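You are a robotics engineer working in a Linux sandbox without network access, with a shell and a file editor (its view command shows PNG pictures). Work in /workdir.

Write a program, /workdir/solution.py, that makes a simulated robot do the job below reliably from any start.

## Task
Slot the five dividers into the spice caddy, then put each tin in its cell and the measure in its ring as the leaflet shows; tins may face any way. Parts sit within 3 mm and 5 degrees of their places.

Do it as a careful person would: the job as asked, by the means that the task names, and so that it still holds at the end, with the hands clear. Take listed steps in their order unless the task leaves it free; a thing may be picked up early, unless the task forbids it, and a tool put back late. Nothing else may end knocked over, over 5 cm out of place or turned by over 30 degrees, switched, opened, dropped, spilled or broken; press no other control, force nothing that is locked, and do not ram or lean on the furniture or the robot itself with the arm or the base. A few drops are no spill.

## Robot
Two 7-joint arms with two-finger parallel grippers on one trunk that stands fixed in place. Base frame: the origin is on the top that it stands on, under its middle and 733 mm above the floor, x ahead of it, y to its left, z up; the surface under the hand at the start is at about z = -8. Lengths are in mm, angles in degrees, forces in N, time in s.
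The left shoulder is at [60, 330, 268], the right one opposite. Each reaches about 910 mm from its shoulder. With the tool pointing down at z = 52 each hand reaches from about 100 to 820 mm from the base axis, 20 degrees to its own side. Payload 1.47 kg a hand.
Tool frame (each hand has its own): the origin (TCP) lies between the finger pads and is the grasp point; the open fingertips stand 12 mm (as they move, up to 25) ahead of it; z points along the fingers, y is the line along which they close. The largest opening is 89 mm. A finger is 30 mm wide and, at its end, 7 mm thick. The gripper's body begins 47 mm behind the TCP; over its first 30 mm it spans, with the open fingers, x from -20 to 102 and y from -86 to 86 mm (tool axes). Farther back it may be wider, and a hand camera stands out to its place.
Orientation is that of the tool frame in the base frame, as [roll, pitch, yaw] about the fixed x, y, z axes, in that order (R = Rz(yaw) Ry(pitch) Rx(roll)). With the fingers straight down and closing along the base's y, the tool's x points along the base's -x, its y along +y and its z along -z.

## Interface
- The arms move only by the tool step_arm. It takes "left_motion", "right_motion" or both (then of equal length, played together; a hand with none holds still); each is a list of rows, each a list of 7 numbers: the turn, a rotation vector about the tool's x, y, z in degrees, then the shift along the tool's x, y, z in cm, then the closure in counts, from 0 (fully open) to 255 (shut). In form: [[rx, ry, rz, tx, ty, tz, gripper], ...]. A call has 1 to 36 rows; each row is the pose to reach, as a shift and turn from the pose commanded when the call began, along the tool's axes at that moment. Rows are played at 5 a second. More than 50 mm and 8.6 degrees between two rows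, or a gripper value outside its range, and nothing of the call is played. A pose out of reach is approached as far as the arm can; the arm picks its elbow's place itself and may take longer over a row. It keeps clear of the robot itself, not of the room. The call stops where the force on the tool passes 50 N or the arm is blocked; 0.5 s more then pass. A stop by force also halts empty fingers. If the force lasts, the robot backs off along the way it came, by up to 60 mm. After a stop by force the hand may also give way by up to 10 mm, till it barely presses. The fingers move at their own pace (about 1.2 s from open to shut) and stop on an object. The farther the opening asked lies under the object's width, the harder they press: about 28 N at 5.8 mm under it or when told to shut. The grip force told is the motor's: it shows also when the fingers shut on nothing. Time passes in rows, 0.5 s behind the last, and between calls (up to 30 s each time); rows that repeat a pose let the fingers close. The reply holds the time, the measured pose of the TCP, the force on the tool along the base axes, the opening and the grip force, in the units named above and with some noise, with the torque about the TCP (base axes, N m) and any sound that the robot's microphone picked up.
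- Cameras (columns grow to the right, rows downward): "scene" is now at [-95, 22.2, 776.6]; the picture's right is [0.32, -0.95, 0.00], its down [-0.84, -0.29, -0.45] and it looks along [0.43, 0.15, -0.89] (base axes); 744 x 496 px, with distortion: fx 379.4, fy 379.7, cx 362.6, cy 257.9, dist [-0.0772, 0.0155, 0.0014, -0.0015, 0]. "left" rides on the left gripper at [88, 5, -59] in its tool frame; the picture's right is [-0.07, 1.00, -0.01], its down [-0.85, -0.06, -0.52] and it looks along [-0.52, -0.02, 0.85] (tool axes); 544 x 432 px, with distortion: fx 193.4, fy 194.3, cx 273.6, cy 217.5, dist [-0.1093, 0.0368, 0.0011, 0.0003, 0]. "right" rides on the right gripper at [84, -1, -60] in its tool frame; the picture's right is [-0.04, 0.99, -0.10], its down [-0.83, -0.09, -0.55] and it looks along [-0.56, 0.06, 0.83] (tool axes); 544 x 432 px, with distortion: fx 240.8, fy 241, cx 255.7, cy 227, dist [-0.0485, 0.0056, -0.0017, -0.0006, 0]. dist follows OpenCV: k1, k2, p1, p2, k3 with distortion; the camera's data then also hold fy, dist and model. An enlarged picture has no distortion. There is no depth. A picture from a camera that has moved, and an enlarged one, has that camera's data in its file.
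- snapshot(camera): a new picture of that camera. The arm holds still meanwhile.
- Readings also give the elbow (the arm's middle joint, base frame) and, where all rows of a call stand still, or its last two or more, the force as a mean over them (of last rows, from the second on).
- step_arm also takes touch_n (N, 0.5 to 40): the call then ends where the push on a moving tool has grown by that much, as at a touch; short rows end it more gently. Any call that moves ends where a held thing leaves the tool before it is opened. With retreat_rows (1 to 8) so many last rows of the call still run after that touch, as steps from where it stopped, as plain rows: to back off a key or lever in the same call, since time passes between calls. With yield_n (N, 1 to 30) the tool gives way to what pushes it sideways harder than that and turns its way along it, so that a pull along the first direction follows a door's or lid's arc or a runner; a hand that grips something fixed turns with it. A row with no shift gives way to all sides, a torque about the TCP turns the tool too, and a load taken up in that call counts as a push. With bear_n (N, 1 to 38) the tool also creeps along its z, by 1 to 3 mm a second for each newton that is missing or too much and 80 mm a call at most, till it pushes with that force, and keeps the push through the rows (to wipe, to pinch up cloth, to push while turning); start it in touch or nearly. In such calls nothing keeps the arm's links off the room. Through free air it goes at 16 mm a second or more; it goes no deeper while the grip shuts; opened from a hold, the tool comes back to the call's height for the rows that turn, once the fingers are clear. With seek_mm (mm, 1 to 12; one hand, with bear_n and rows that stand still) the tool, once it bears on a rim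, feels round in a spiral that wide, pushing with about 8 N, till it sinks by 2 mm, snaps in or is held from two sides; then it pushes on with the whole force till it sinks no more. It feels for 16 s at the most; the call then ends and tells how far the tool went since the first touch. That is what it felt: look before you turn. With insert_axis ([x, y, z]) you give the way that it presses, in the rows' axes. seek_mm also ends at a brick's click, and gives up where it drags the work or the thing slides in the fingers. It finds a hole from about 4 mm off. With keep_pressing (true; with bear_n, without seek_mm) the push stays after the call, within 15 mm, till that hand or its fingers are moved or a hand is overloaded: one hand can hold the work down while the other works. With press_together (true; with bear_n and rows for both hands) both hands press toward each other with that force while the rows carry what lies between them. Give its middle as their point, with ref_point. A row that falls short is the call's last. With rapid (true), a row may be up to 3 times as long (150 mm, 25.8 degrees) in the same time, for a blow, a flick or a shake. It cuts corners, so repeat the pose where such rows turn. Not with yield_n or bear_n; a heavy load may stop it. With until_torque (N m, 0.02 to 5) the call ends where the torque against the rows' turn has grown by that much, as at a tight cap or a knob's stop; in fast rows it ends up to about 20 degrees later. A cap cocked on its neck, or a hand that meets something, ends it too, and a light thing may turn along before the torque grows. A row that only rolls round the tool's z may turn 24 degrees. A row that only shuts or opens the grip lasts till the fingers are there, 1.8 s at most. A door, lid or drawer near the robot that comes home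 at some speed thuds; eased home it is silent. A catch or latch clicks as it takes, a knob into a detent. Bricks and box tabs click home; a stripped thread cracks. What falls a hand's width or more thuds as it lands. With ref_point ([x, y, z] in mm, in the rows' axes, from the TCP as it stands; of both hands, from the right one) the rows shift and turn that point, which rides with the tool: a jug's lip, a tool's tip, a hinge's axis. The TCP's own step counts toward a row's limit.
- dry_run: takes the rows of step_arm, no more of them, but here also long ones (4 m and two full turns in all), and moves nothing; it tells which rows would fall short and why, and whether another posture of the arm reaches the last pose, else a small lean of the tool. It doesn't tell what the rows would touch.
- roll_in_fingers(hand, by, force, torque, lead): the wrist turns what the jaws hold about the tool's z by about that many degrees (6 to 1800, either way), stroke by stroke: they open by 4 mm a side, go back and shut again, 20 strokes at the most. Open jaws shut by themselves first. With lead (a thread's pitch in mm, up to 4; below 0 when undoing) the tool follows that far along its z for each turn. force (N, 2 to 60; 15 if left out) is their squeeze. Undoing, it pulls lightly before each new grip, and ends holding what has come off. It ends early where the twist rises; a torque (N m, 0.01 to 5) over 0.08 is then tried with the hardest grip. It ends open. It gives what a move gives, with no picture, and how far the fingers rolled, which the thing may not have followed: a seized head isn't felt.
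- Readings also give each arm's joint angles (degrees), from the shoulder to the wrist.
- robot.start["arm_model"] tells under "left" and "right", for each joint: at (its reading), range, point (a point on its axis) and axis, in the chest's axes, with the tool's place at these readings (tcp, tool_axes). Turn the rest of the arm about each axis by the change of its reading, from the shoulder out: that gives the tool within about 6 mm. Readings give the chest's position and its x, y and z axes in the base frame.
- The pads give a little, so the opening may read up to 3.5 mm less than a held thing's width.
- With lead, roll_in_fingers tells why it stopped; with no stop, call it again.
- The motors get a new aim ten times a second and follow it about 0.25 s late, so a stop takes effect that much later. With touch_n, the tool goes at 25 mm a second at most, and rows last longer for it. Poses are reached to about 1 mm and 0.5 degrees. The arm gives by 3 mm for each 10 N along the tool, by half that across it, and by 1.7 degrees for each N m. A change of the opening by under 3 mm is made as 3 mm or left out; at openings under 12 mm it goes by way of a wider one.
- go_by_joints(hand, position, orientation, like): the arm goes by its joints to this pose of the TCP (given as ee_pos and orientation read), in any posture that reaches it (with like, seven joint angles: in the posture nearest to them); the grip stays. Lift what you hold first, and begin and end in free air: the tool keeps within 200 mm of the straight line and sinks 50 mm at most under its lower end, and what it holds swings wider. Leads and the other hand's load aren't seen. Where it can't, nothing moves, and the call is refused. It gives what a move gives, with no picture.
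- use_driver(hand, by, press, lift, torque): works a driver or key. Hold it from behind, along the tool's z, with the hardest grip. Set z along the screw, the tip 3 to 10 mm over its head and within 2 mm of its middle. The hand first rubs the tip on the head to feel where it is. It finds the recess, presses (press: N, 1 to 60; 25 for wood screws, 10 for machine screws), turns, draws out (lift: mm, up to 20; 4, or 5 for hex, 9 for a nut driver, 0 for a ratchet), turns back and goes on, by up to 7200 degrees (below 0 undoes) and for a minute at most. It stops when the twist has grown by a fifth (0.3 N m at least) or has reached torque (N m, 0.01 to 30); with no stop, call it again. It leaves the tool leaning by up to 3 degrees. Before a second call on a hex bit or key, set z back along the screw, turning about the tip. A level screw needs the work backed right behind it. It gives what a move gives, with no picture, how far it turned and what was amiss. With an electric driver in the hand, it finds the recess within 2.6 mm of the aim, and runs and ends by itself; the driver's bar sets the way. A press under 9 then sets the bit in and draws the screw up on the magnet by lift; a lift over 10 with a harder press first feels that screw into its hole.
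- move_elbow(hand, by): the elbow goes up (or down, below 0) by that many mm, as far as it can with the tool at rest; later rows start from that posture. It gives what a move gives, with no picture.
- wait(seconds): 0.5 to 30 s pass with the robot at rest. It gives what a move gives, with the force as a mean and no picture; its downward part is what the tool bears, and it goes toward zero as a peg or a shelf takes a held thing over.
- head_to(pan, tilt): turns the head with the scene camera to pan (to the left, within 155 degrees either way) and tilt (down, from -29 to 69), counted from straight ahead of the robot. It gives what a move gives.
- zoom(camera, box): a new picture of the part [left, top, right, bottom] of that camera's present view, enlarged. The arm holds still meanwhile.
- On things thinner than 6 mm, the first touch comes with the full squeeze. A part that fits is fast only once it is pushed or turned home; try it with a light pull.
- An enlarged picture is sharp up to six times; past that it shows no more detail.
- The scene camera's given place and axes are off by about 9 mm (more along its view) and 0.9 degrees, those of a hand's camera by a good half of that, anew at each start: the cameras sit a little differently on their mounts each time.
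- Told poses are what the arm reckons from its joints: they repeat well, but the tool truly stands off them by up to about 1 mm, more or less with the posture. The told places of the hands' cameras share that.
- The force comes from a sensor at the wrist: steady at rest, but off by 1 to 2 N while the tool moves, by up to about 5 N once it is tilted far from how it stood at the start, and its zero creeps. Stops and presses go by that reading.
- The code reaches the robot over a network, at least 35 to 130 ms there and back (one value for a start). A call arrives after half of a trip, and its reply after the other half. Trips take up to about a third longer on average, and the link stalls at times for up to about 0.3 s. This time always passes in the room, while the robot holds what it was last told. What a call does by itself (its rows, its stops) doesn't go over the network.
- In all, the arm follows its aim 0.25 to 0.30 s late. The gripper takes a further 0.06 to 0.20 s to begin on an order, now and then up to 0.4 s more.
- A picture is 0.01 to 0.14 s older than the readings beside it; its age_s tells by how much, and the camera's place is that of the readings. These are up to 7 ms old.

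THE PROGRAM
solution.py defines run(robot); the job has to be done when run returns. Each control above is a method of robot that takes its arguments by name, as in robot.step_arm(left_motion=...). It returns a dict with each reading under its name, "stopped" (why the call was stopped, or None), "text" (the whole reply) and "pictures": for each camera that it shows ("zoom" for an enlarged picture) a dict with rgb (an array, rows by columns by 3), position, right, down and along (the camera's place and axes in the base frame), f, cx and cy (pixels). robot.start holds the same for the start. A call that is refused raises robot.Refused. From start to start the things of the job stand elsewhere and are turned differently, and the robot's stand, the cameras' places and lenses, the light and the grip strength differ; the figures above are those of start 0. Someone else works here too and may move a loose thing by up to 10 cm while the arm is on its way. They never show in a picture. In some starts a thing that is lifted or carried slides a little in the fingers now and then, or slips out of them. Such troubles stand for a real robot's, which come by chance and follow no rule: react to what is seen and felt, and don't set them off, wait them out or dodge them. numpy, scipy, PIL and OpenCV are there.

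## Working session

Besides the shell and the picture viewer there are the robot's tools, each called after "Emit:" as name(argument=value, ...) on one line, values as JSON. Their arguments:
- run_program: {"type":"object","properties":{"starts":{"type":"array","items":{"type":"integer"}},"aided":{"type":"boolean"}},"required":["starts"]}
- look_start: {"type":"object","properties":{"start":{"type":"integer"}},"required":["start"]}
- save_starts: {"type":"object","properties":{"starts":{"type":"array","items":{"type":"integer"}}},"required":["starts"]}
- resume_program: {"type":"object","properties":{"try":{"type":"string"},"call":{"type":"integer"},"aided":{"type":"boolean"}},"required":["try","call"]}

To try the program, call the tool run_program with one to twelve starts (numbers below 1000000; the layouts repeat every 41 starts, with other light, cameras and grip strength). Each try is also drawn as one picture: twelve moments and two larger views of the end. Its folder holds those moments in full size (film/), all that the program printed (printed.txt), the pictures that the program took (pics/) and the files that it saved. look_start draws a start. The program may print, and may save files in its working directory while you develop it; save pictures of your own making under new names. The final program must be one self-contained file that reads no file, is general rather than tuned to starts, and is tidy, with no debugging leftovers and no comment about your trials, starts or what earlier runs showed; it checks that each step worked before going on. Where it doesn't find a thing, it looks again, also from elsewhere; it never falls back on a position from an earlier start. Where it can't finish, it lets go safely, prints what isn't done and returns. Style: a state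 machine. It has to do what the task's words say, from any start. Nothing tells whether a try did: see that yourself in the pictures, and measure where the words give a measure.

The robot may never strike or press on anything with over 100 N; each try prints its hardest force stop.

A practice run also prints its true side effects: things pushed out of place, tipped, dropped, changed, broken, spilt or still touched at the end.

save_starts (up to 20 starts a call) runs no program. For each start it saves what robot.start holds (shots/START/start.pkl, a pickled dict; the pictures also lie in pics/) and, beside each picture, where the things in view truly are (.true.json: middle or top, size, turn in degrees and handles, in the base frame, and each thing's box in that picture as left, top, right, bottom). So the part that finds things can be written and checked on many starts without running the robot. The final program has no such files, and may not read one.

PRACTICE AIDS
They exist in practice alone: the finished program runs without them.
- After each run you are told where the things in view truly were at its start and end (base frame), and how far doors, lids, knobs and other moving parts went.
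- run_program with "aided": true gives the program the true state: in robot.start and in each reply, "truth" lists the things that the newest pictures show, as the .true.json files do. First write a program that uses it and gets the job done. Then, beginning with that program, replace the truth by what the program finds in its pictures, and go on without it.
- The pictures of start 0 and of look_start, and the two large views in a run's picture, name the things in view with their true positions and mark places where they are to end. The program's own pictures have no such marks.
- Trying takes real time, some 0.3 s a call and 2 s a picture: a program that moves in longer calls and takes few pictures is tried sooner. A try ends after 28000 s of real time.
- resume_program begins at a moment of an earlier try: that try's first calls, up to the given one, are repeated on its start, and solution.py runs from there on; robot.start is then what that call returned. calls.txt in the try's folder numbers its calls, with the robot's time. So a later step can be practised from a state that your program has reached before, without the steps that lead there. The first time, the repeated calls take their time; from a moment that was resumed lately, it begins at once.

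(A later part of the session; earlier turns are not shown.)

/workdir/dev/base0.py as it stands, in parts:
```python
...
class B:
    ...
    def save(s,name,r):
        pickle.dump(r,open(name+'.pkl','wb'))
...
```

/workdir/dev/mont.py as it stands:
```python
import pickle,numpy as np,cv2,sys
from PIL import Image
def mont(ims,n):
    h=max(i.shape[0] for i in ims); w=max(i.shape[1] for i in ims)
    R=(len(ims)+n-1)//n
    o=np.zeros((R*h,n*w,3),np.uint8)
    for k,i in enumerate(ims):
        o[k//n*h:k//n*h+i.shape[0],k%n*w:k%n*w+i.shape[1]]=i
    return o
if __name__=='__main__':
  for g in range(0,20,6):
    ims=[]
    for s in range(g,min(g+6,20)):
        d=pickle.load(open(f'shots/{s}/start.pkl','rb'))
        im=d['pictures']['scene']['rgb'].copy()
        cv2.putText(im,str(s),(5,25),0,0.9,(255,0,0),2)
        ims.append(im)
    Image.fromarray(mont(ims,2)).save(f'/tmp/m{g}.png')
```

Emit:
run_program(starts=[2,7,9,12])

```text
start 2: the program ran to its end; ended at 75 s after 75 calls; force stops 0; side effects: none; picture: runs/006_start2/film.png
truly, at the start (base frame, mm): bamboo spice caddy middle [534.0, -50.0, -163.0], turned -17.0 degrees; long caddy divider middle [477.0, -492.0, -164.0], turned -11.0 degrees; long caddy divider middle [480.0, -429.0, -164.0], turned -12.0 degrees; short caddy divider middle [489.0, -388.0, -164.0], turned -12.0 degrees; short caddy divider middle [498.0, -347.0, -164.0], turned -12.0 degrees; short caddy divider middle [507.0, -306.0, -164.0], turned -12.0 degrees; caraway tin middle [401.0, 369.0, -151.0], turned -173.0 degrees; cayenne tin middle [581.0, 363.0, -151.0], turned -11.0 degrees; cinnamon tin middle [396.0, 288.0, -151.0], turned 146.0 degrees; fennel tin middle [481.0, 167.0, -151.0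], turned 24.0 degrees; garlic tin middle [449.0, 331.0, -151.0], turned -112.0 degrees; juniper tin middle [755.0, 208.0, -155.0], turned 70.0 degrees; nigella tin middle [482.0, 284.0, -151.0], turned -2.0 degrees; oregano tin middle [625.0, 186.0, -151.0], turned -156.0 degrees; paprika tin middle [777.0, 276.0, -155.0], turned -158.0 degrees; poppy tin middle [579.0, 276.0, -151.0], turned 85.0 degrees
truly, at the end (base frame, mm): bamboo spice caddy middle [534.0, -50.0, -163.0], turned -17.0 degrees; long caddy divider middle [477.0, -492.0, -164.0], turned -11.0 degrees; long caddy divider middle [480.0, -429.0, -164.0], turned -12.0 degrees; short caddy divider middle [489.0, -388.0, -164.0], turned -12.0 degrees; short caddy divider middle [498.0, -347.0, -164.0], turned -12.0 degrees; short caddy divider middle [507.0, -306.0, -164.0], turned -12.0 degrees; caraway tin middle [401.0, 369.0, -151.0], turned -173.0 degrees; cayenne tin middle [581.0, 363.0, -151.0], turned -11.0 degrees; cinnamon tin middle [396.0, 288.0, -151.0], turned 146.0 degrees; fennel tin middle [481.0, 167.0, -151.0], turned 24.0 degrees; garlic tin middle [449.0, 331.0, -151.0], turned -112.0 degrees; juniper tin middle [755.0, 208.0, -155.0], turned 70.0 degrees; nigella tin middle [482.0, 284.0, -151.0], turned -2.0 degrees; oregano tin middle [625.0, 186.0, -151.0], turned -156.0 degrees; paprika tin middle [777.0, 276.0, -155.0], turned -158.0 degrees; poppy tin middle [579.0, 276.0, -151.0], turned 85.0 degrees
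47.7] 0.0 -> [400.3, -30.0, 250.0] [-172.2, -89.9, 82.5] [10.7, 0.4, -0.7, 146.8, 98.2, 84.5, -147.5] None 62.1
right [400 -30 250] -> [399.9, -30.2, 250.9] [1.0, -69.9, -91.2] [8.3, 16.7, -0.4, 144.7, 104.1, 106.6, -161.1] None []
[0, 0, 0, 0, 0, 0, 0] 1 {} [399.7, 99.7, 300.1] [-179.9, 0.0, -89.8] [-0.1, 0.2, 0.0] [-0.04, -0.02, 0.0] 88.8 0.1 None 64.2 0.98
g0 [140, 70, 410, 290] 1.86 times; it has an f, cx and cy of its own (435, 544, 3) 352.7 271.8 296.8 1.04
[0, 0, 0, 0, 0, 0, 60] 1 {} [399.7, 99.7, 300.1] [-179.9, 0.0, -89.8] [-0.1, 0.0, 0.0] [-0.01, -0.02, 0.0] 68.1 0.0 None 65.6 1.37
g60 [140, 70, 410, 290] 1.86 times; it has an f, cx and cy of its own (435, 544, 3) 352.7 271.8 296.8 0.83
[0, 0, 0, 0, 0, 0, 120] 1 {} [399.7, 99.7, 300.1] [-179.9, 0.0, -89.8] [-0.2, 0.1, 0.1] [-0.02, -0.04, 0.0] 46.7 0.1 None 67.0 1.54
g120 [140, 70, 410, 290] 1.86 times; it has an f, cx and cy of its own (435, 544, 3) 352.7 271.8 296.8 0.73
[0, 0, 0, 0, 0, 0, 180] 1 {} [399.7, 99.7, 300.1] [-179.9, 0.0, -89.8] [-0.2, 0.2, 0.0] [-0.03, -0.03, 0.0] 26.0 0.0 None 68.4 1.61
g180 [140, 70, 410, 290] 1.86 times; it has an f, cx and cy of its own (435, 544, 3) 352.7 271.8 296.8 1.17
[0, 0, 0, 0, 0, 0, 210] 1 {} [399.7, 99.7, 300.1] [-179.9, 0.0, -89.8] [-0.2, 0.2, 0.1] [-0.04, -0.04, 0.0] 16.1 0.0 None 69.7 1.55
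g210 [140, 70, 410, 290] 1.86 times; it has an f, cx and cy of its own (435, 544, 3) 352.7 271.8 296.8 0.73
[0, 0, 0, 0, 0, 0, 255] 1 {} [399.7, 99.7, 300.1] [-179.9, 0.0, -89.8] [-0.2, 0.1, 0.1] [-0.02, -0.03, 0.0] 0.0 23.0 None 71.1 1.6
g255 [140, 70, 410, 290] 1.86 times; it has an f, cx and cy of its own (435, 544, 3) 352.7 271.8 296.8 0.75
gfull None taken (432, 544, 3) 190.0 274.8 218.7 0.99
sc None taken (496, 744, 3) 408.0 349.7 242.8 1.17
left [400 100 300] -> [400.1, 99.9, 299.4] [179.8, 0.0, 0.0] [25.9, -13.4, 7.3, 119.1, 1.9, 74.1, 32.4] None []
side [140, 70, 410, 290] 1.86 times; it has an f, cx and cy of its own (435, 544, 3) 352.7 271.8 296.8 0.76
sidefull None taken (432, 544, 3) 190.0 274.8 218.7 0.88
thin [200, 50, 260, 400] 1.17 times; it has an f, cx and cy of its own (435, 544, 3) 221.7 327.1 210.3 0.87
full [0, 0, 544, 432] 0.94 times; it has an f, cx and cy of its own (435, 544, 3) 178.5 274.7 221.5 0.78
tiny [200, 200, 220, 216] 14.75 times; it has an f, cx and cy of its own (435, 544, 3) 2803.3 1238.3 378.1 0.76
wide [100, 200, 400, 260] 1.73 times; it has an f, cx and cy of its own (435, 544, 3) 328.4 320.1 197.3 0.82
107.96000000089407

start 7: the program ran to its end; ended at 75 s after 75 calls; force stops 0; side effects: none; picture: runs/006_start7/film.png
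truly, at the start (base frame, mm): bamboo spice caddy middle [525.0, 11.0, -164.0], turned 174.0 degrees; long caddy divider middle [528.0, -417.0, -165.0], turned -3.0 degrees; long caddy divider middle [530.0, -373.0, -165.0], turned -3.0 degrees; short caddy divider middle [533.0, -328.0, -165.0], turned -3.0 degrees; short caddy divider middle [535.0, -283.0, -165.0], turned -3.0 degrees; short caddy divider middle [539.0, -259.0, -165.0], turned -3.0 degrees; caraway tin middle [405.0, 267.0, -151.0], turned -42.0 degrees; cayenne tin middle [769.0, 201.0, -155.0], turned 19.0 degrees; cinnamon tin middle [384.0, 359.0, -151.0], turned -71.0 degrees; fennel tin middle [713.0, 361.0, -155.0], turned 133.0 degrees; garlic tin middle [472.0, 422.0, -151.0], turned 28.0 degrees; juniper tin middle [530.0, 423.0, -151.0], turned -9.0 degrees; nigella tin middle [376.0, 419.0, -151.0], turned -168.0 degrees; oregano tin middle [610.0, 353.0, -151.0], turned -144.0 degrees; paprika tin middle [468.0, 332.0, -151.0], turned -7.0 degrees; poppy tin middle [598.0, 264.0, -151.0], turned 158.0 degrees
truly, at the end (base frame, mm): bamboo spice caddy middle [525.0, 11.0, -164.0], turned 174.0 degrees; long caddy divider middle [528.0, -417.0, -165.0], turned -3.0 degrees; long caddy divider middle [530.0, -373.0, -165.0], turned -3.0 degrees; short caddy divider middle [533.0, -328.0, -165.0], turned -3.0 degrees; short caddy divider middle [535.0, -283.0, -165.0], turned -3.0 degrees; short caddy divider middle [539.0, -259.0, -165.0], turned -3.0 degrees; caraway tin middle [405.0, 267.0, -151.0], turned -42.0 degrees; cayenne tin middle [769.0, 201.0, -155.0], turned 19.0 degrees; cinnamon tin middle [384.0, 359.0, -151.0], turned -71.0 degrees; fennel tin middle [713.0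, 361.0, -155.0], turned 133.0 degrees; garlic tin middle [472.0, 422.0, -151.0], turned 28.0 degrees; juniper tin middle [530.0, 423.0, -151.0], turned -9.0 degrees; nigella tin middle [376.0, 419.0, -151.0], turned -168.0 degrees; oregano tin middle [610.0, 353.0, -151.0], turned -144.0 degrees; paprika tin middle [468.0, 332.0, -151.0], turned -7.0 degrees; poppy tin middle [598.0, 264.0, -151.0], turned 158.0 degrees
.0 -> [399.7, -29.9, 250.2] [161.1, -90.0, 108.8] [11.5, 0.1, -1.4, 147.2, 98.6, 84.4, -147.7] None 62.3
right [400 -30 250] -> [400.2, -29.9, 249.9] [0.4, -70.1, -90.5] [9.0, 16.9, -1.1, 144.6, 104.2, 106.6, -160.9] None []
[0, 0, 0, 0, 0, 0, 0] 1 {} [400.2, 100.2, 299.8] [-180.0, -0.1, -90.1] [-0.1, 0.1, 0.1] [-0.02, -0.02, 0.0] 88.8 0.1 None 64.4 1.05
g0 [140, 70, 410, 290] 1.82 times; it has an f, cx and cy of its own (435, 544, 3) 373.9 284.7 294.1 1.41
[0, 0, 0, 0, 0, 0, 60] 1 {} [400.2, 100.2, 299.8] [-180.0, -0.1, -90.1] [-0.2, 0.2, 0.0] [-0.03, -0.03, 0.0] 68.0 0.1 None 65.7 1.46
g60 [140, 70, 410, 290] 1.82 times; it has an f, cx and cy of its own (435, 544, 3) 373.9 284.7 294.1 0.83
[0, 0, 0, 0, 0, 0, 120] 1 {} [400.2, 100.2, 299.8] [-180.0, -0.1, -90.1] [-0.1, 0.1, 0.1] [-0.01, -0.02, 0.0] 46.8 0.0 None 67.0 1.61
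g120 [140, 70, 410, 290] 1.82 times; it has an f, cx and cy of its own (435, 544, 3) 373.9 284.7 294.1 0.72
[0, 0, 0, 0, 0, 0, 180] 1 {} [400.2, 100.2, 299.8] [-180.0, -0.1, -90.1] [-0.1, 0.2, 0.1] [-0.03, -0.02, 0.0] 26.0 0.0 None 68.3 1.33
g180 [140, 70, 410, 290] 1.82 times; it has an f, cx and cy of its own (435, 544, 3) 373.9 284.7 294.1 0.9
[0, 0, 0, 0, 0, 0, 210] 1 {} [400.2, 100.2, 299.8] [-180.0, -0.1, -90.1] [-0.1, 0.0, 0.0] [-0.01, -0.02, 0.0] 16.0 0.1 None 69.6 1.6
g210 [140, 70, 410, 290] 1.82 times; it has an f, cx and cy of its own (435, 544, 3) 373.9 284.7 294.1 1.38
[0, 0, 0, 0, 0, 0, 255] 1 {} [400.2, 100.2, 299.8] [-180.0, -0.1, -90.1] [0.0, 0.0, 0.0] [-0.01, 0.0, 0.0] 0.0 22.5 None 70.9 1.75
g255 [140, 70, 410, 290] 1.82 times; it has an f, cx and cy of its own (435, 544, 3) 373.9 284.7 294.1 0.72
gfull None taken (432, 544, 3) 205.9 281.0 217.6 0.94
sc None taken (496, 744, 3) 381.1 384.1 246.6 1.01
left [400 100 300] -> [399.2, 99.5, 299.9] [-179.8, 0.0, 0.3] [24.9, -13.4, 8.4, 119.0, 1.8, 74.4, 32.9] None []
side [140, 70, 410, 290] 1.82 times; it has an f, cx and cy of its own (435, 544, 3) 373.9 284.7 294.1 0.91
sidefull None taken (432, 544, 3) 205.9 281.0 217.6 0.93
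thin [200, 50, 260, 400] 1.14 times; it has an f, cx and cy of its own (435, 544, 3) 233.8 334.5 206.3 0.72
full [0, 0, 544, 432] 0.90 times; it has an f, cx and cy of its own (435, 544, 3) 184.6 280.5 218.1 0.9
tiny [200, 200, 220, 216] 13.90 times; it has an f, cx and cy of its own (435, 544, 3) 2861.8 1272.9 353.2 0.72
wide [100, 200, 400, 260] 1.69 times; it has an f, cx and cy of its own (435, 544, 3) 349.0 333.7 194.1 0.74
111.7200000025332

start 9: the program ran to its end; ended at 74 s after 75 calls; force stops 0; side effects: none; picture: runs/006_start9/film.png
truly, at the start (base frame, mm): bamboo spice caddy middle [603.0, -61.0, -158.0], turned 180.0 degrees; long caddy divider middle [625.0, -506.0, -159.0], turned -171.0 degrees; long caddy divider middle [618.0, -460.0, -159.0], turned -171.0 degrees; short caddy divider middle [610.0, -414.0, -159.0], turned -171.0 degrees; short caddy divider middle [602.0, -368.0, -159.0], turned -171.0 degrees; short caddy divider middle [595.0, -322.0, -159.0], turned -171.0 degrees; caraway tin middle [466.0, 232.0, -145.0], turned 64.0 degrees; cayenne tin middle [724.0, 390.0, -148.0], turned -149.0 degrees; cinnamon tin middle [410.0, 116.0, -141.0], turned -83.0 degrees; fennel tin middle [541.0, 244.0, -145.0], turned 65.0 degrees; garlic tin middle [379.0, 295.0, -145.0], turned 112.0 degrees; juniper tin middle [605.0, 296.0, -145.0], turned -18.0 degrees; nigella tin middle [529.0, 320.0, -145.0], turned 66.0 degrees; oregano tin middle [454.0, 307.0, -145.0], turned 113.0 degrees; paprika tin middle [689.0, 245.0, -148.0], turned -98.0 degrees; poppy tin middle [402.0, 211.0, -145.0], turned 91.0 degrees
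truly, at the end (base frame, mm): bamboo spice caddy middle [603.0, -61.0, -158.0], turned 180.0 degrees; long caddy divider middle [625.0, -506.0, -159.0], turned -171.0 degrees; long caddy divider middle [618.0, -460.0, -159.0], turned -171.0 degrees; short caddy divider middle [610.0, -414.0, -159.0], turned -171.0 degrees; short caddy divider middle [602.0, -368.0, -159.0], turned -171.0 degrees; short caddy divider middle [595.0, -322.0, -159.0], turned -171.0 degrees; caraway tin middle [466.0, 232.0, -145.0], turned 64.0 degrees; cayenne tin middle [724.0, 390.0, -148.0], turned -149.0 degrees; cinnamon tin middle [410.0, 116.0, -141.0], turned -83.0 degrees; fennel tin middle [541.0, 244.0, -145.0], turned 65.0 degrees; garlic tin middle [379.0, 295.0, -145.0], turned 112.0 degrees; juniper tin middle [605.0, 296.0, -145.0], turned -18.0 degrees; nigella tin middle [529.0, 320.0, -145.0], turned 66.0 degrees; oregano tin middle [454.0, 307.0, -145.0], turned 113.0 degrees; paprika tin middle [689.0, 245.0, -148.0], turned -98.0 degrees; poppy tin middle [402.0, 211.0, -145.0], turned 91.0 degrees
  84.6 -147.7] 0.0 -> [400.3, -30.0, 250.3] [-134.2, -89.8, 44.2] [11.3, 0.1, -1.2, 147.0, 98.4, 84.4, -147.4] None 62.0
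right [400 -30 250] -> [400.0, -30.5, 250.1] [1.0, -69.8, -91.0] [8.7, 17.0, -1.0, 144.5, 104.0, 106.9, -161.2] None []
[0, 0, 0, 0, 0, 0, 0] 1 {} [400.0, 99.8, 300.4] [-180.0, 0.1, -90.1] [0.1, -0.1, -0.1] [0.02, 0.02, 0.0] 88.8 0.0 None 64.0 0.92
g0 [140, 70, 410, 290] 1.89 times; it has an f, cx and cy of its own (435, 544, 3) 422.0 233.0 268.1 2.25
[0, 0, 0, 0, 0, 0, 60] 1 {} [399.9, 99.8, 300.3] [-180.0, 0.1, -90.1] [0.1, -0.1, 0.0] [0.01, 0.03, 0.0] 68.0 0.1 None 65.3 1.52
g60 [140, 70, 410, 290] 1.89 times; it has an f, cx and cy of its own (435, 544, 3) 422.0 233.0 268.1 0.65
[0, 0, 0, 0, 0, 0, 120] 1 {} [399.9, 99.8, 300.3] [-180.0, 0.1, -90.1] [0.1, 0.0, -0.1] [0.01, 0.03, 0.0] 46.8 0.0 None 66.6 1.49
g120 [140, 70, 410, 290] 1.89 times; it has an f, cx and cy of its own (435, 544, 3) 422.0 233.0 268.1 0.73
[0, 0, 0, 0, 0, 0, 180] 1 {} [399.9, 99.8, 300.3] [-180.0, 0.1, -90.1] [0.1, 0.0, -0.1] [0.0, 0.02, 0.0] 26.0 0.0 None 67.9 1.36
g180 [140, 70, 410, 290] 1.89 times; it has an f, cx and cy of its own (435, 544, 3) 422.0 233.0 268.1 0.65
[0, 0, 0, 0, 0, 0, 210] 1 {} [399.9, 99.8, 300.3] [-180.0, 0.1, -90.1] [0.1, -0.1, -0.1] [0.02, 0.03, 0.0] 16.0 0.1 None 69.0 1.04
g210 [140, 70, 410, 290] 1.89 times; it has an f, cx and cy of its own (435, 544, 3) 422.0 233.0 268.1 0.63
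[0, 0, 0, 0, 0, 0, 255] 1 {} [399.9, 99.7, 300.1] [-180.0, 0.1, -90.1] [0.2, -0.1, -0.1] [0.01, 0.03, 0.0] 0.0 22.4 None 70.3 1.92
g255 [140, 70, 410, 290] 1.89 times; it has an f, cx and cy of its own (435, 544, 3) 422.0 233.0 268.1 0.96
gfull None taken (432, 544, 3) 223.1 255.7 205.2 0.88
sc None taken (496, 744, 3) 629.1 377.8 244.0 1.07
left [400 100 300] -> [400.2, 100.0, 299.6] [179.9, 0.1, 0.1] [26.2, -13.3, 7.0, 119.0, 1.8, 74.3, 32.6] None []
side [140, 70, 410, 290] 1.89 times; it has an f, cx and cy of its own (435, 544, 3) 422.0 233.0 268.1 0.81
sidefull None taken (432, 544, 3) 223.1 255.7 205.2 0.74
thin [200, 50, 260, 400] 1.19 times; it has an f, cx and cy of its own (435, 544, 3) 265.8 303.9 191.7 0.72
full [0, 0, 544, 432] 0.96 times; it has an f, cx and cy of its own (435, 544, 3) 213.9 256.8 206.2 0.81
tiny [200, 200, 220, 216] 14.46 times; it has an f, cx and cy of its own (435, 544, 3) 3227.0 934.9 176.5 0.59
wide [100, 200, 400, 260] 1.76 times; it has an f, cx and cy of its own (435, 544, 3) 391.6 282.6 172.3 0.69
105.51999999955297

start 12: the program ran to its end; ended at 75 s after 75 calls; force stops 0; side effects: none; picture: runs/006_start12/film.png
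truly, at the start (base frame, mm): bamboo spice caddy middle [558.0, -47.0, -159.0], turned 98.0 degrees; long caddy divider middle [616.0, -456.0, -160.0], turned 12.0 degrees; long caddy divider middle [623.0, -422.0, -160.0], turned 10.0 degrees; short caddy divider middle [614.0, -376.0, -160.0], turned 10.0 degrees; short caddy divider middle [622.0, -353.0, -160.0], turned 11.0 degrees; short caddy divider middle [580.0, -275.0, -160.0], turned 3.0 degrees; caraway tin middle [606.0, 187.0, -146.0], turned -101.0 degrees; cayenne tin middle [677.0, 417.0, -150.0], turned 26.0 degrees; cinnamon tin middle [419.0, 154.0, -146.0], turned 55.0 degrees; fennel tin middle [534.0, 294.0, -146.0], turned -14.0 degrees; garlic tin middle [466.0, 274.0, -146.0], turned -134.0 degrees; juniper tin middle [451.0, 354.0, -146.0], turned -154.0 degrees; nigella tin middle [562.0, 385.0, -146.0], turned -70.0 degrees; oregano tin middle [483.0, 198.0, -146.0], turned -158.0 degrees; paprika tin middle [757.0, 281.0, -150.0], turned -98.0 degrees; poppy tin middle [408.0, 254.0, -146.0], turned -51.0 degrees
truly, at the end (base frame, mm): bamboo spice caddy middle [558.0, -47.0, -159.0], turned 98.0 degrees; long caddy divider middle [616.0, -456.0, -160.0], turned 12.0 degrees; long caddy divider middle [623.0, -422.0, -160.0], turned 10.0 degrees; short caddy divider middle [614.0, -376.0, -160.0], turned 10.0 degrees; short caddy divider middle [622.0, -353.0, -160.0], turned 11.0 degrees; short caddy divider middle [580.0, -275.0, -160.0], turned 3.0 degrees; caraway tin middle [606.0, 187.0, -146.0], turned -101.0 degrees; cayenne tin middle [677.0, 417.0, -150.0], turned 26.0 degrees; cinnamon tin middle [419.0, 154.0, -146.0], turned 55.0 degrees; fennel tin middle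 [534.0, 294.0, -146.0], turned -14.0 degrees; garlic tin middle [466.0, 274.0, -146.0], turned -134.0 degrees; juniper tin middle [451.0, 354.0, -146.0], turned -154.0 degrees; nigella tin middle [562.0, 385.0, -146.0], turned -70.0 degrees; oregano tin middle [483.0, 198.0, -146.0], turned -158.0 degrees; paprika tin middle [757.0, 281.0, -150.0], turned -98.0 degrees; poppy tin middle [408.0, 254.0, -146.0], turned -51.0 degrees
7.7] 0.0 -> [399.8, -30.2, 249.4] [-115.6, -89.9, 25.7] [10.4, 0.3, -0.3, 147.0, 98.3, 84.6, -147.5] None 61.5
right [400 -30 250] -> [400.1, -29.8, 250.5] [0.6, -70.1, -90.6] [8.0, 16.7, -0.1, 144.5, 103.9, 106.3, -160.8] None []
[0, 0, 0, 0, 0, 0, 0] 1 {} [399.6, 100.1, 300.0] [-179.9, 0.2, -90.2] [0.3, 0.3, 0.0] [-0.03, 0.03, 0.02] 88.8 0.0 None 63.5 1.1
g0 [140, 70, 410, 290] 1.92 times; it has an f, cx and cy of its own (435, 544, 3) 375.1 261.8 301.9 1.04
[0, 0, 0, 0, 0, 0, 60] 1 {} [399.6, 100.1, 299.9] [-179.9, 0.2, -90.2] [0.1, 0.2, 0.1] [-0.01, 0.02, 0.0] 68.1 0.0 None 65.0 2.09
g60 [140, 70, 410, 290] 1.92 times; it has an f, cx and cy of its own (435, 544, 3) 375.1 261.8 301.9 0.73
[0, 0, 0, 0, 0, 0, 120] 1 {} [399.6, 100.1, 299.9] [-179.9, 0.2, -90.2] [0.4, 0.3, -0.1] [-0.02, 0.05, 0.01] 46.8 0.1 None 66.3 1.38
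g120 [140, 70, 410, 290] 1.92 times; it has an f, cx and cy of its own (435, 544, 3) 375.1 261.8 301.9 0.74
[0, 0, 0, 0, 0, 0, 180] 1 {} [399.6, 100.1, 299.9] [-179.9, 0.2, -90.2] [0.3, 0.3, 0.0] [-0.03, 0.04, 0.02] 26.1 0.1 None 68.2 2.14
g180 [140, 70, 410, 290] 1.92 times; it has an f, cx and cy of its own (435, 544, 3) 375.1 261.8 301.9 1.53
[0, 0, 0, 0, 0, 0, 210] 1 {} [399.6, 100.1, 299.9] [-179.9, 0.2, -90.2] [0.2, 0.4, -0.1] [-0.04, 0.02, 0.01] 15.9 0.1 None 69.9 1.98
g210 [140, 70, 410, 290] 1.92 times; it has an f, cx and cy of its own (435, 544, 3) 375.1 261.8 301.9 0.68
[0, 0, 0, 0, 0, 0, 255] 1 {} [399.6, 100.1, 299.9] [-179.9, 0.2, -90.2] [0.2, 0.3, -0.1] [-0.03, 0.03, 0.01] 0.0 22.0 None 71.2 1.73
g255 [140, 70, 410, 290] 1.92 times; it has an f, cx and cy of its own (435, 544, 3) 375.1 261.8 301.9 0.64
gfull None taken (432, 544, 3) 194.9 270.1 222.3 0.77
sc None taken (496, 744, 3) 629.1 370.3 250.4 1.25
left [400 100 300] -> [400.9, 99.8, 299.6] [179.7, 0.1, 0.2] [25.0, -13.4, 8.0, 119.1, 2.2, 74.1, 32.3] None []
side [140, 70, 410, 290] 1.92 times; it has an f, cx and cy of its own (435, 544, 3) 375.1 261.8 301.9 0.76
sidefull None taken (432, 544, 3) 194.9 270.1 222.3 0.68
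thin [200, 50, 260, 400] 1.21 times; it has an f, cx and cy of its own (435, 544, 3) 235.8 321.6 214.1 0.75
full [0, 0, 544, 432] 0.98 times; it has an f, cx and cy of its own (435, 544, 3) 190.4 269.8 223.7 0.66
tiny [200, 200, 220, 216] 15.20 times; it has an f, cx and cy of its own (435, 544, 3) 2962.2 1189.0 435.7 0.7
wide [100, 200, 400, 260] 1.77 times; it has an f, cx and cy of its own (435, 544, 3) 345.8 309.1 203.4 0.75
109.62999999895692
```

```bash
cd /workdir; cat runs/006_start2/printed.txt | cut -c1-250; ls -l --time-style=full-iso runs/006*/printed.txt runs/006*/pics/000_left.png
```

```text
left [585.6 299.  300. ] -> [585.1, 299.0, 299.8] [180.0, 0.2, 180.0] [-54.4, 20.2, 68.9, 93.5, -19.2, 79.3, -163.1] None []
right [ 636.8 -176.8  300. ] -> [636.5, -176.8, 298.9] [180.0, 0.0, -179.9] [-17.6, 32.3, 49.0, 71.5, -23.8, 86.3, -151.9] None []
goj right [400, -330, 300] [ -0.  -27.1  -0.  130.9   0.   76.3  -0. ] 0.0 -> [399.7, -330.2, 300.3] [180.0, 0.1, 0.0] [-0.3, -27.1, 0.2, 130.8, 0.1, 76.4, -0.1] None 7.3
goj left [400, 200, 300] [ 20.9 -22.3  -0.  127.1  -0.   75.3  20.9] 0.0 -> [399.9, 199.8, 299.5] [-180.0, 0.1, -0.2] [20.2, -22.3, 0.6, 127.1, 0.3, 75.3, 20.5] None 11.8
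[0, 0, 0, 0, 0, 0, 0] 1 {} [400.1, 199.7, 299.6] [-180.0, 0.1, -0.3] [-0.1, 0.0, 0.1] [0.0, -0.02, 0.0] 88.8 0.1 None 12.7 1.0
[0, 0, 0, 0, 0, 0, 0] 5 {} [400.0, 199.7, 299.6] [-180.0, 0.1, -0.3] [-0.1, 0.1, -0.2] [-0.01, -0.02, 0.0] 88.8 0.2 None 14.3 2.21
[0, 0, 0, 0, 0, 4, 0] 1 {} [399.8, 200.3, 260.3] [-180.0, 0.2, -0.3] [-0.2, -0.1, -0.1] [0.02, -0.05, 0.01] 88.8 0.1 None 15.2 0.86
[0, 0, 0, 0, 0, 4, 0] 1 {} [399.9, 200.6, 219.4] [-180.0, 0.2, -0.3] [0.0, 0.1, -0.1] [-0.02, -0.01, 0.0] 88.8 0.0 None 16.0 0.99
[0, 0, 0, 0, 0, -4, 0] 1 {} [399.6, 199.9, 260.1] [-180.0, 0.0, -0.3] [0.2, 0.0, -0.1] [-0.01, 0.02, 0.0] 88.8 0.0 None 16.9 1.21
[0, 0, 0, 0, 0, -4, 0] 1 {} [400.5, 200.1, 300.7] [179.9, -0.1, -0.3] [0.3, 0.0, 0.4] [0.0, 0.04, 0.0] 88.8 0.0 None 17.7 1.03
[0, 0, 0, 0, 0, 0.05, 0] 1 {} [400.1, 200.0, 299.9] [-180.0, 0.1, -0.3] [0.0, -0.2, 0.1] [0.03, -0.01, 0.0] 88.8 0.0 None 18.6 1.29
[0, 0, 0, 0, 0, 0.05, 0] 1 {} [400.2, 199.9, 298.8] [-180.0, 0.1, -0.3] [-0.1, 0.0, 0.2] [0.01, -0.02, 0.0] 88.8 0.0 None 19.4 0.77
[0, 0, 0, 0, 0, 0.05, 0] 1 {} [400.2, 199.9, 299.0] [-180.0, 0.1, -0.3] [0.0, 0.0, -0.1] [0.0, -0.01, 0.0] 88.8 0.1 None 20.3 0.77
[0, 0, 0, 0, 0, -0.05, 0] 1 {} [400.2, 199.9, 298.9] [-180.0, 0.1, -0.3] [-0.2, 0.0, 0.0] [0.0, -0.03, 0.0] 88.8 0.0 None 21.2 0.96
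[0, 0, 0, 0, 0, -0.05, 0] 1 {} [400.2, 199.9, 298.9] [-180.0, 0.1, -0.3] [-0.1, -0.1, 0.0] [0.01, -0.03, 0.0] 88.8 0.1 None 22.0 1.0
[0, 0, 0, 0, 0, -0.05, 0] 1 {} [400.4, 200.1, 300.1] [-180.0, 0.1, -0.3] [-0.1, 0.1, 0.0] [-0.02, -0.01, 0.0] 88.8 0.1 None 22.9 0.96
[0, 0, 0, 0.05, 0, 0, 0] 1 {} [400.3, 200.1, 300.0] [-180.0, 0.1, -0.3] [-0.3, 0.0, 0.0] [0.0, -0.04, 0.0] 88.8 0.1 None 23.7 1.45
[0, 0, 0, 0.05, 0, 0, 0] 1 {} [401.4, 200.3, 299.9] [-180.0, 0.1, -0.3] [-0.3, 0.0, 0.0] [0.0, -0.05, 0.0] 88.8 0.0 None 24.6 1.07
[0, 0, 0, 0.05, 0, 0, 0] 1 {} [401.3, 200.2, 299.9] [-180.0, 0.1, -0.3] [-0.3, 0.1, 0.1] [-0.02, -0.05, 0.0] 88.8 0.0 None 25.5 0.92
[0, 0, 0, -0.05, 0, 0, 0] 1 {} [401.3, 200.2, 299.9] [-180.0, 0.1, -0.3] [-0.5, 0.1, -0.1] [-0.02, -0.08, 0.0] 88.8 0.1 None 26.3 1.05
[0, 0, 0, -0.05, 0, 0, 0] 1 {} [400.1, 200.0, 299.5] [-180.0, 0.1, -0.3] [-0.2, 0.1, -0.1] [-0.02, -0.04, -0.01] 88.8 0.1 None 27.2 0.94
[0, 0, 0, -0.05, 0, 0, 0] 1 {} [400.2, 200.0, 299.5] [-180.0, 0.1, -0.3] [-0.2, 0.0, -0.1] [0.0, -0.03, -0.01] 88.8 0.0 None 28.0 0.95
[0, 0, 0, 4, 0, 0, 0] 1 {} [439.8, 200.2, 299.4] [180.0, 0.2, 0.1] [-0.2, 0.1, 0.0] [0.0, -0.03, 0.0] 88.8 0.0 None 28.9 1.82
[0, 0, 0, -4, 0, 0, 0] 1 {} [399.9, 199.9, 299.9] [-180.0, 0.0, 0.2] [-0.3, 0.1, -0.5] [-0.01, -0.04, 0.01] 88.8 0.0 None 29.9 1.37
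[0, 0, 0, 0, 0.05, 0, 0] 1 {} [399.9, 199.9, 299.9] [-180.0, 0.0, 0.1] [0.0, 0.0, -0.1] [0.0, 0.0, 0.0] 88.8 0.1 None 30.8 1.09
[0, 0, 0, 0, 0.05, 0, 0] 1 {} [400.2, 198.7, 299.9] [-180.0, 0.0, 0.1] [0.0, 0.0, 0.0] [-0.01, 0.0, 0.0] 88.8 0.1 None 31.6 1.02
[0, 0, 0, 0, 0.05, 0, 0] 1 {} [400.2, 198.8, 299.9] [-180.0, 0.0, 0.1] [0.0, 0.0, 0.0] [-0.01, -0.01, 0.0] 88.8 0.1 None 32.5 1.0
[0, 0, 0, 0, -0.05, 0, 0] 1 {} [400.2, 198.8, 299.9] [-180.0, 0.0, 0.1] [-0.1, 0.1, 0.0] [-0.01, -0.02, 0.0] 88.8 0.2 None 33.4 1.06
[0, 0, 0, 0, -0.05, 0, 0] 1 {} [400.0, 199.8, 299.9] [-180.0, 0.0, 0.1] [-0.1, 0.0, 0.0] [0.0, -0.02, 0.0] 88.8 0.0 None 34.2 1.65
[0, 0, 0, 0, -0.05, 0, 0] 1 {} [400.0, 199.7, 300.0] [-180.0, 0.0, 0.1] [0.0, 0.1, 0.1] [-0.01, -0.01, 0.0] 88.8 0.1 None 35.1 1.01
[0, 0, 0, 0, 4, 0, 0] 1 {} [399.7, 159.8, 300.0] [-179.9, 0.0, 0.1] [-0.1, 0.2, 0.6] [-0.04, -0.02, 0.0] 88.8 0.1 None 35.9 1.14
[0, 0, 0, 0, -4, 0, 0] 1 {} [399.4, 199.9, 299.4] [179.9, 0.0, 0.1] [-0.2, -0.1, 0.2] [0.03, -0.04, -0.01] 88.8 0.0 None 36.8 1.23
[0, 0, 0.2, 0, 0, 0, 0] 1 {} [399.6, 199.6, 299.6] [-180.0, 0.0, 0.1] [0.0, 0.0, 0.1] [0.0, -0.01, 0.0] 88.8 0.0 None 37.6 1.14
[0, 0, 0.2, 0, 0, 0, 0] 1 {} [400.5, 199.7, 299.7] [-180.0, 0.0, -0.4] [-0.1, 0.1, -0.1] [-0.02, -0.02, 0.0] 88.8 0.1 None 38.5 1.09
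[0, 0, 0.2, 0, 0, 0, 0] 1 {} [400.5, 199.8, 299.6] [-180.0, 0.0, -0.4] [-0.1, 0.0, -0.1] [0.0, -0.03, 0.0] 88.8 0.1 None 39.4 1.68
[0, 0, -0.2, 0, 0, 0, 0] 1 {} [400.5, 199.8, 299.6] [-180.0, 0.0, -0.4] [-0.1, -0.1, 0.0] [0.02, -0.02, 0.0] 88.8 0.0 None 40.2 1.12
[0, 0, -0.2, 0, 0, 0, 0] 1 {} [400.5, 199.7, 299.6] [-180.0, 0.0, -0.4] [0.0, 0.1, 0.0] [-0.02, 0.0, 0.0] 88.8 0.1 None 41.1 1.06
[0, 0, -0.2, 0, 0, 0, 0] 1 {} [400.5, 199.7, 299.6] [-180.0, 0.0, 0.1] [0.1, 0.0, 0.1] [-0.01, 0.0, 0.0] 88.8 0.0 None 42.0 1.11
[0, 0, 5, 0, 0, 0, 0] 1 {} [399.8, 199.8, 299.7] [-180.0, 0.0, -5.2] [-0.1, 0.0, 0.1] [0.0, -0.03, 0.0] 88.8 0.1 None 42.8 1.16
[0, 0, -5, 0, 0, 0, 0] 1 {} [399.8, 199.6, 299.6] [-180.0, 0.0, 0.2] [0.0, 0.1, 0.0] [-0.02, 0.0, 0.0] 88.8 0.0 None 43.8 1.39
[0, 0.2, 0, 0, 0, 0, 0] 1 {} [399.9, 199.6, 299.7] [-180.0, 0.0, 0.2] [-0.1, 0.1, 0.0] [-0.02, -0.03, 0.0] 88.8 0.0 None 44.6 1.58
[0, 0.2, 0, 0, 0, 0, 0] 1 {} [399.7, 199.6, 299.5] [-179.9, -0.5, 0.2] [-0.1, 0.1, 0.0] [-0.02, -0.02, 0.0] 88.8 0.1 None 45.5 0.94
[0, 0.2, 0, 0, 0, 0, 0] 1 {} [399.8, 199.6, 299.7] [-180.0, -0.5, 0.2] [0.0, 0.2, 0.1] [-0.03, -0.01, 0.0] 88.8 0.1 None 46.4 0.96
[0, -0.2, 0, 0, 0, 0, 0] 1 {} [399.8, 199.6, 299.6] [-180.0, -0.5, 0.2] [0.0, 0.1, 0.0] [-0.01, 0.0, 0.0] 88.8 0.1 None 47.2 1.22
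[0, -0.2, 0, 0, 0, 0, 0] 1 {} [399.8, 199.6, 299.6] [-180.0, -0.5, 0.2] [0.2, 0.1, -0.1] [-0.01, 0.02, 0.01] 88.8 0.0 None 48.1 1.12
[0, -0.2, 0, 0, 0, 0, 0] 1 {} [400.0, 199.6, 299.7] [180.0, 0.0, 0.2] [-0.1, -0.1, 0.0] [0.01, -0.02, 0.0] 88.8 0.1 None 48.9 1.07
[0, 5, 0, 0, 0, 0, 0] 1 {} [400.2, 199.9, 300.1] [180.0, -5.0, 0.2] [-0.2, 0.1, 0.7] [-0.02, -0.03, 0.0] 88.8 0.1 None 49.8 1.73
[0, -5, 0, 0, 0, 0, 0] 1 {} [400.3, 199.7, 300.4] [180.0, 0.0, 0.1] [-0.1, -0.1, 0.0] [0.01, -0.03, 0.0] 88.8 0.0 None 50.7 1.14
[0, 0, 0, 0, 0, 4, 0] 1 {'touch_n': 1.5} [399.6, 200.4, 259.7] [180.0, 0.1, 0.1] [0.0, 0.2, 0.0] [-0.04, 0.0, 0.0] 88.8 0.0 None 52.9 2.68
[0, 0, 0, 0, 0, -4, 0] 1 {'touch_n': 1.0} [399.8, 199.9, 264.7] [180.0, 0.0, 0.1] [-0.2, 0.0, 0.1] [0.0, -0.03, 0.0] 88.8 0.0 stopped in row 1 (left hand): the force on the tool changed by as much as was asked; the commanded pose now lies on the row'
[0, 0, 0, 0, 0, 1.9000000000000001, 0] 19 {'touch_n': 0.7} [399.9, 200.0, 261.3] [180.0, 0.1, 0.1] [-0.1, 0.1, 0.1] [-0.02, -0.03, 0.0] 88.8 0.1 stopped in row 6 (left hand): the force on the tool changed by as much as was asked; the commanded pose n
goj left [400, 100, 300] [ 34.1 -13.2  -0.  119.   -0.   74.2 -55.9] 0.0 -> [399.6, 99.5, 300.2] [-179.9, 0.0, -89.9] [35.9, -13.4, -1.5, 119.1, -0.4, 74.1, -55.4] None 58.3
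goj right [400, -30, 250] [  10.1    0.3   -0.   147.    98.5   84.6 -147.7] 0.0 -> [400.3, -30.0, 250.0] [-172.2, -89.9, 82.5] [10.7, 0.4, -0.7, 146.8, 98.2, 84.5, -147.5] None 62.1
right [400 -30 250] -> [399.9, -30.2, 250.9] [1.0, -69.9, -91.2] [8.3, 16.7, -0.4, 144.7, 104.1, 106.6, -161.1] None []
[0, 0, 0, 0, 0, 0, 0] 1 {} [399.7, 99.7, 300.1] [-179.9, 0.0, -89.8] [-0.1, 0.2, 0.0] [-0.04, -0.02, 0.0] 88.8 0.1 None 64.2 0.98
g0 [140, 70, 410, 290] 1.86 times; it has an f, cx and cy of its own (435, 544, 3) 352.7 271.8 296.8 1.04
[0, 0, 0, 0, 0, 0, 60] 1 {} [399.7, 99.7, 300.1] [-179.9, 0.0, -89.8] [-0.1, 0.0, 0.0] [-0.01, -0.02, 0.0] 68.1 0.0 None 65.6 1.37
g60 [140, 70, 410, 290] 1.86 times; it has an f, cx and cy of its own (435, 544, 3) 352.7 271.8 296.8 0.83
[0, 0, 0, 0, 0, 0, 120] 1 {} [399.7, 99.7, 300.1] [-179.9, 0.0, -89.8] [-0.2, 0.1, 0.1] [-0.02, -0.04, 0.0] 46.7 0.1 None 67.0 1.54
g120 [140, 70, 410, 290] 1.86 times; it has an f, cx and cy of its own (435, 544, 3) 352.7 271.8 296.8 0.73
[0, 0, 0, 0, 0, 0, 180] 1 {} [399.7, 99.7, 300.1] [-179.9, 0.0, -89.8] [-0.2, 0.2, 0.0] [-0.03, -0.03, 0.0] 26.0 0.0 None 68.4 1.61
g180 [140, 70, 410, 290] 1.86 times; it has an f, cx and cy of its own (435, 544, 3) 352.7 271.8 296.8 1.17
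[0, 0, 0, 0, 0, 0, 210] 1 {} [399.7, 99.7, 300.1] [-179.9, 0.0, -89.8] [-0.2, 0.2, 0.1] [-0.04, -0.04, 0.0] 16.1 0.0 None 69.7 1.55
g210 [140, 70, 410, 290] 1.86 times; it has an f, cx and cy of its own (435, 544, 3) 352.7 271.8 296.8 0.73
[0, 0, 0, 0, 0, 0, 255] 1 {} [399.7, 99.7, 300.1] [-179.9, 0.0, -89.8] [-0.2, 0.1, 0.1] [-0.02, -0.03, 0.0] 0.0 23.0 None 71.1 1.6
g255 [140, 70, 410, 290] 1.86 times; it has an f, cx and cy of its own (435, 544, 3) 352.7 271.8 296.8 0.75
gfull None taken (432, 544, 3) 190.0 274.8 218.7 0.99
sc None taken (496, 744, 3) 408.0 349.7 242.8 1.17
left [400 100 300] -> [400.1, 99.9, 299.4] [179.8, 0.0, 0.0] [25.9, -13.4, 7.3, 119.1, 1.9, 74.1, 32.4] None []
side [140, 70, 410, 290] 1.86 times; it has an f, cx and cy of its own (435, 544, 3) 352.7 271.8 296.8 0.76
sidefull None taken (432, 544, 3) 190.0 274.8 218.7 0.88
thin [200, 50, 260, 400] 1.17 times; it has an f, cx and cy of its own (435, 544, 3) 221.7 327.1 210.3 0.87
full [0, 0, 544, 432] 0.94 times; it has an f, cx and cy of its own (435, 544, 3) 178.5 274.7 221.5 0.78
tiny [200, 200, 220, 216] 14.75 times; it has an f, cx and cy of its own (435, 544, 3) 2803.3 1238.3 378.1 0.76
wide [100, 200, 400, 260] 1.73 times; it has an f, cx and cy of its own (435, 544, 3) 328.4 320.1 197.3 0.82
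107.96000000089407
-rw-r--r-- 1 agent agent 341126 1970-01-01 00:00:00.000000000 +0000 runs/006_start12/pics/000_left.png
-rw-r--r-- 1 agent agent   9933 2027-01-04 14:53:35.984439532 +0000 runs/006_start12/printed.txt
-rw-r--r-- 1 agent agent 289622 1970-01-01 00:00:00.000000000 +0000 runs/006_start2/pics/000_left.png
-rw-r--r-- 1 agent agent  10059 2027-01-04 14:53:14.268438738 +0000 runs/006_start2/printed.txt
-rw-r--r-- 1 agent agent 345483 1970-01-01 00:00:00.000000000 +0000 runs/006_start7/pics/000_left.png
-rw-r--r-- 1 agent agent   9753 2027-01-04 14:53:40.472439696 +0000 runs/006_start7/printed.txt
-rw-r--r-- 1 agent agent 373135 1970-01-01 00:00:00.000000000 +0000 runs/006_start9/pics/000_left.png
-rw-r--r-- 1 agent agent   9678 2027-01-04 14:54:27.892441429 +0000 runs/006_start9/printed.txt
```

```bash
cd /workdir && grep -h "stopped in" runs/006_start{2,7}/printed.txt | cut -c1-600; cat > /tmp/e.py <<'E'
import sys; sys.path.insert(0,'dev')
from mont import *
log=pickle.load(open('runs/006_start9/log.pkl','rb'))
ims=[]
for p in log:
    if p['name'] not in('g0','g120','g210','g255','side','sidefull'): continue
    t,R=p['left']
    sc=3 if p['name']!='sidefull' else 1.5
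    a,b=np.meshgrid((np.arange(540)-270)/sc,(np.arange(480)-370)/sc)
    if 'side' in p['name']: P=t+a[...,None]*R[:,0]+b[...,None]*R[:,2]+30*R[:,1]*np.sign((p['position']-t)@R[:,1])
    else: P=t+a[...,None]*R[:,1]+b[...,None]*R[:,2]+15*R[:,0]*np.sign((p['position']-t)@R[:,0])
    d=P-p['position']; x=d@p['right']/(d@p['along']); y=d@p['down']/(d@p['along'])
    if 'dist' in p:
        r=x*x+y*y; g=1+p['dist'][0]*r+p['dist'][1]*r*r; x*=g;y*=g
    im=cv2.remap(p['rgb'],(p['cx']+p['f']*x).astype('f4'),(p['cy']+p['f']*y).astype('f4'),cv2.INTER_CUBIC)
    im=(255*(im/255.)**.6).astype('u1')
    for k in range(-200,200,10 if sc==3 else 20):
        u=int(270+k*sc); v=int(370+k*sc)
        if 0<=u<540: im[::3,u]=(255,0,0) if k==0 else (0,255,0)
        if 0<=v<480: im[v,::3]=(255,0,0) if k==0 else (0,255,0)
    print(p['name'],R.T@(p['position']-t),p['w'])
    ims.append(im)
Image.fromarray(mont(ims,3)).save('/tmp/m.png')
E
python3 /tmp/e.py
```

```text
[0, 0, 0, 0, 0, -4, 0] 1 {'touch_n': 1.0} [399.8, 199.9, 264.7] [180.0, 0.0, 0.1] [-0.2, 0.0, 0.1] [0.0, -0.03, 0.0] 88.8 0.0 stopped in row 1 (left hand): the force on the tool changed by as much as was asked; the commanded pose now lies on the row's line, as far along as the tool got 54.1 1.32
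[0, 0, 0, 0, 0, 1.9000000000000001, 0] 19 {'touch_n': 0.7} [399.9, 200.0, 261.3] [180.0, 0.1, 0.1] [-0.1, 0.1, 0.1] [-0.02, -0.03, 0.0] 88.8 0.1 stopped in row 6 (left hand): the force on the tool changed by as much as was asked; the commanded pose now lies on the row's line, as far along as the tool got 55.9 2.84
g0 [215.07962256  -1.27541876 -10.77540098] 88.8
g120 [215.07909896  -1.37541861 -10.97540037] 46.8
g210 [215.07909896  -1.37541861 -10.97540037] 16.0
g255 [214.9787502   -1.37524408 -11.17522553] 0.0
side [  0.30450703 215.32028906 -10.92476071] 46.8
sidefull [  0.30450703 215.32028906 -10.92476071] 46.8
```

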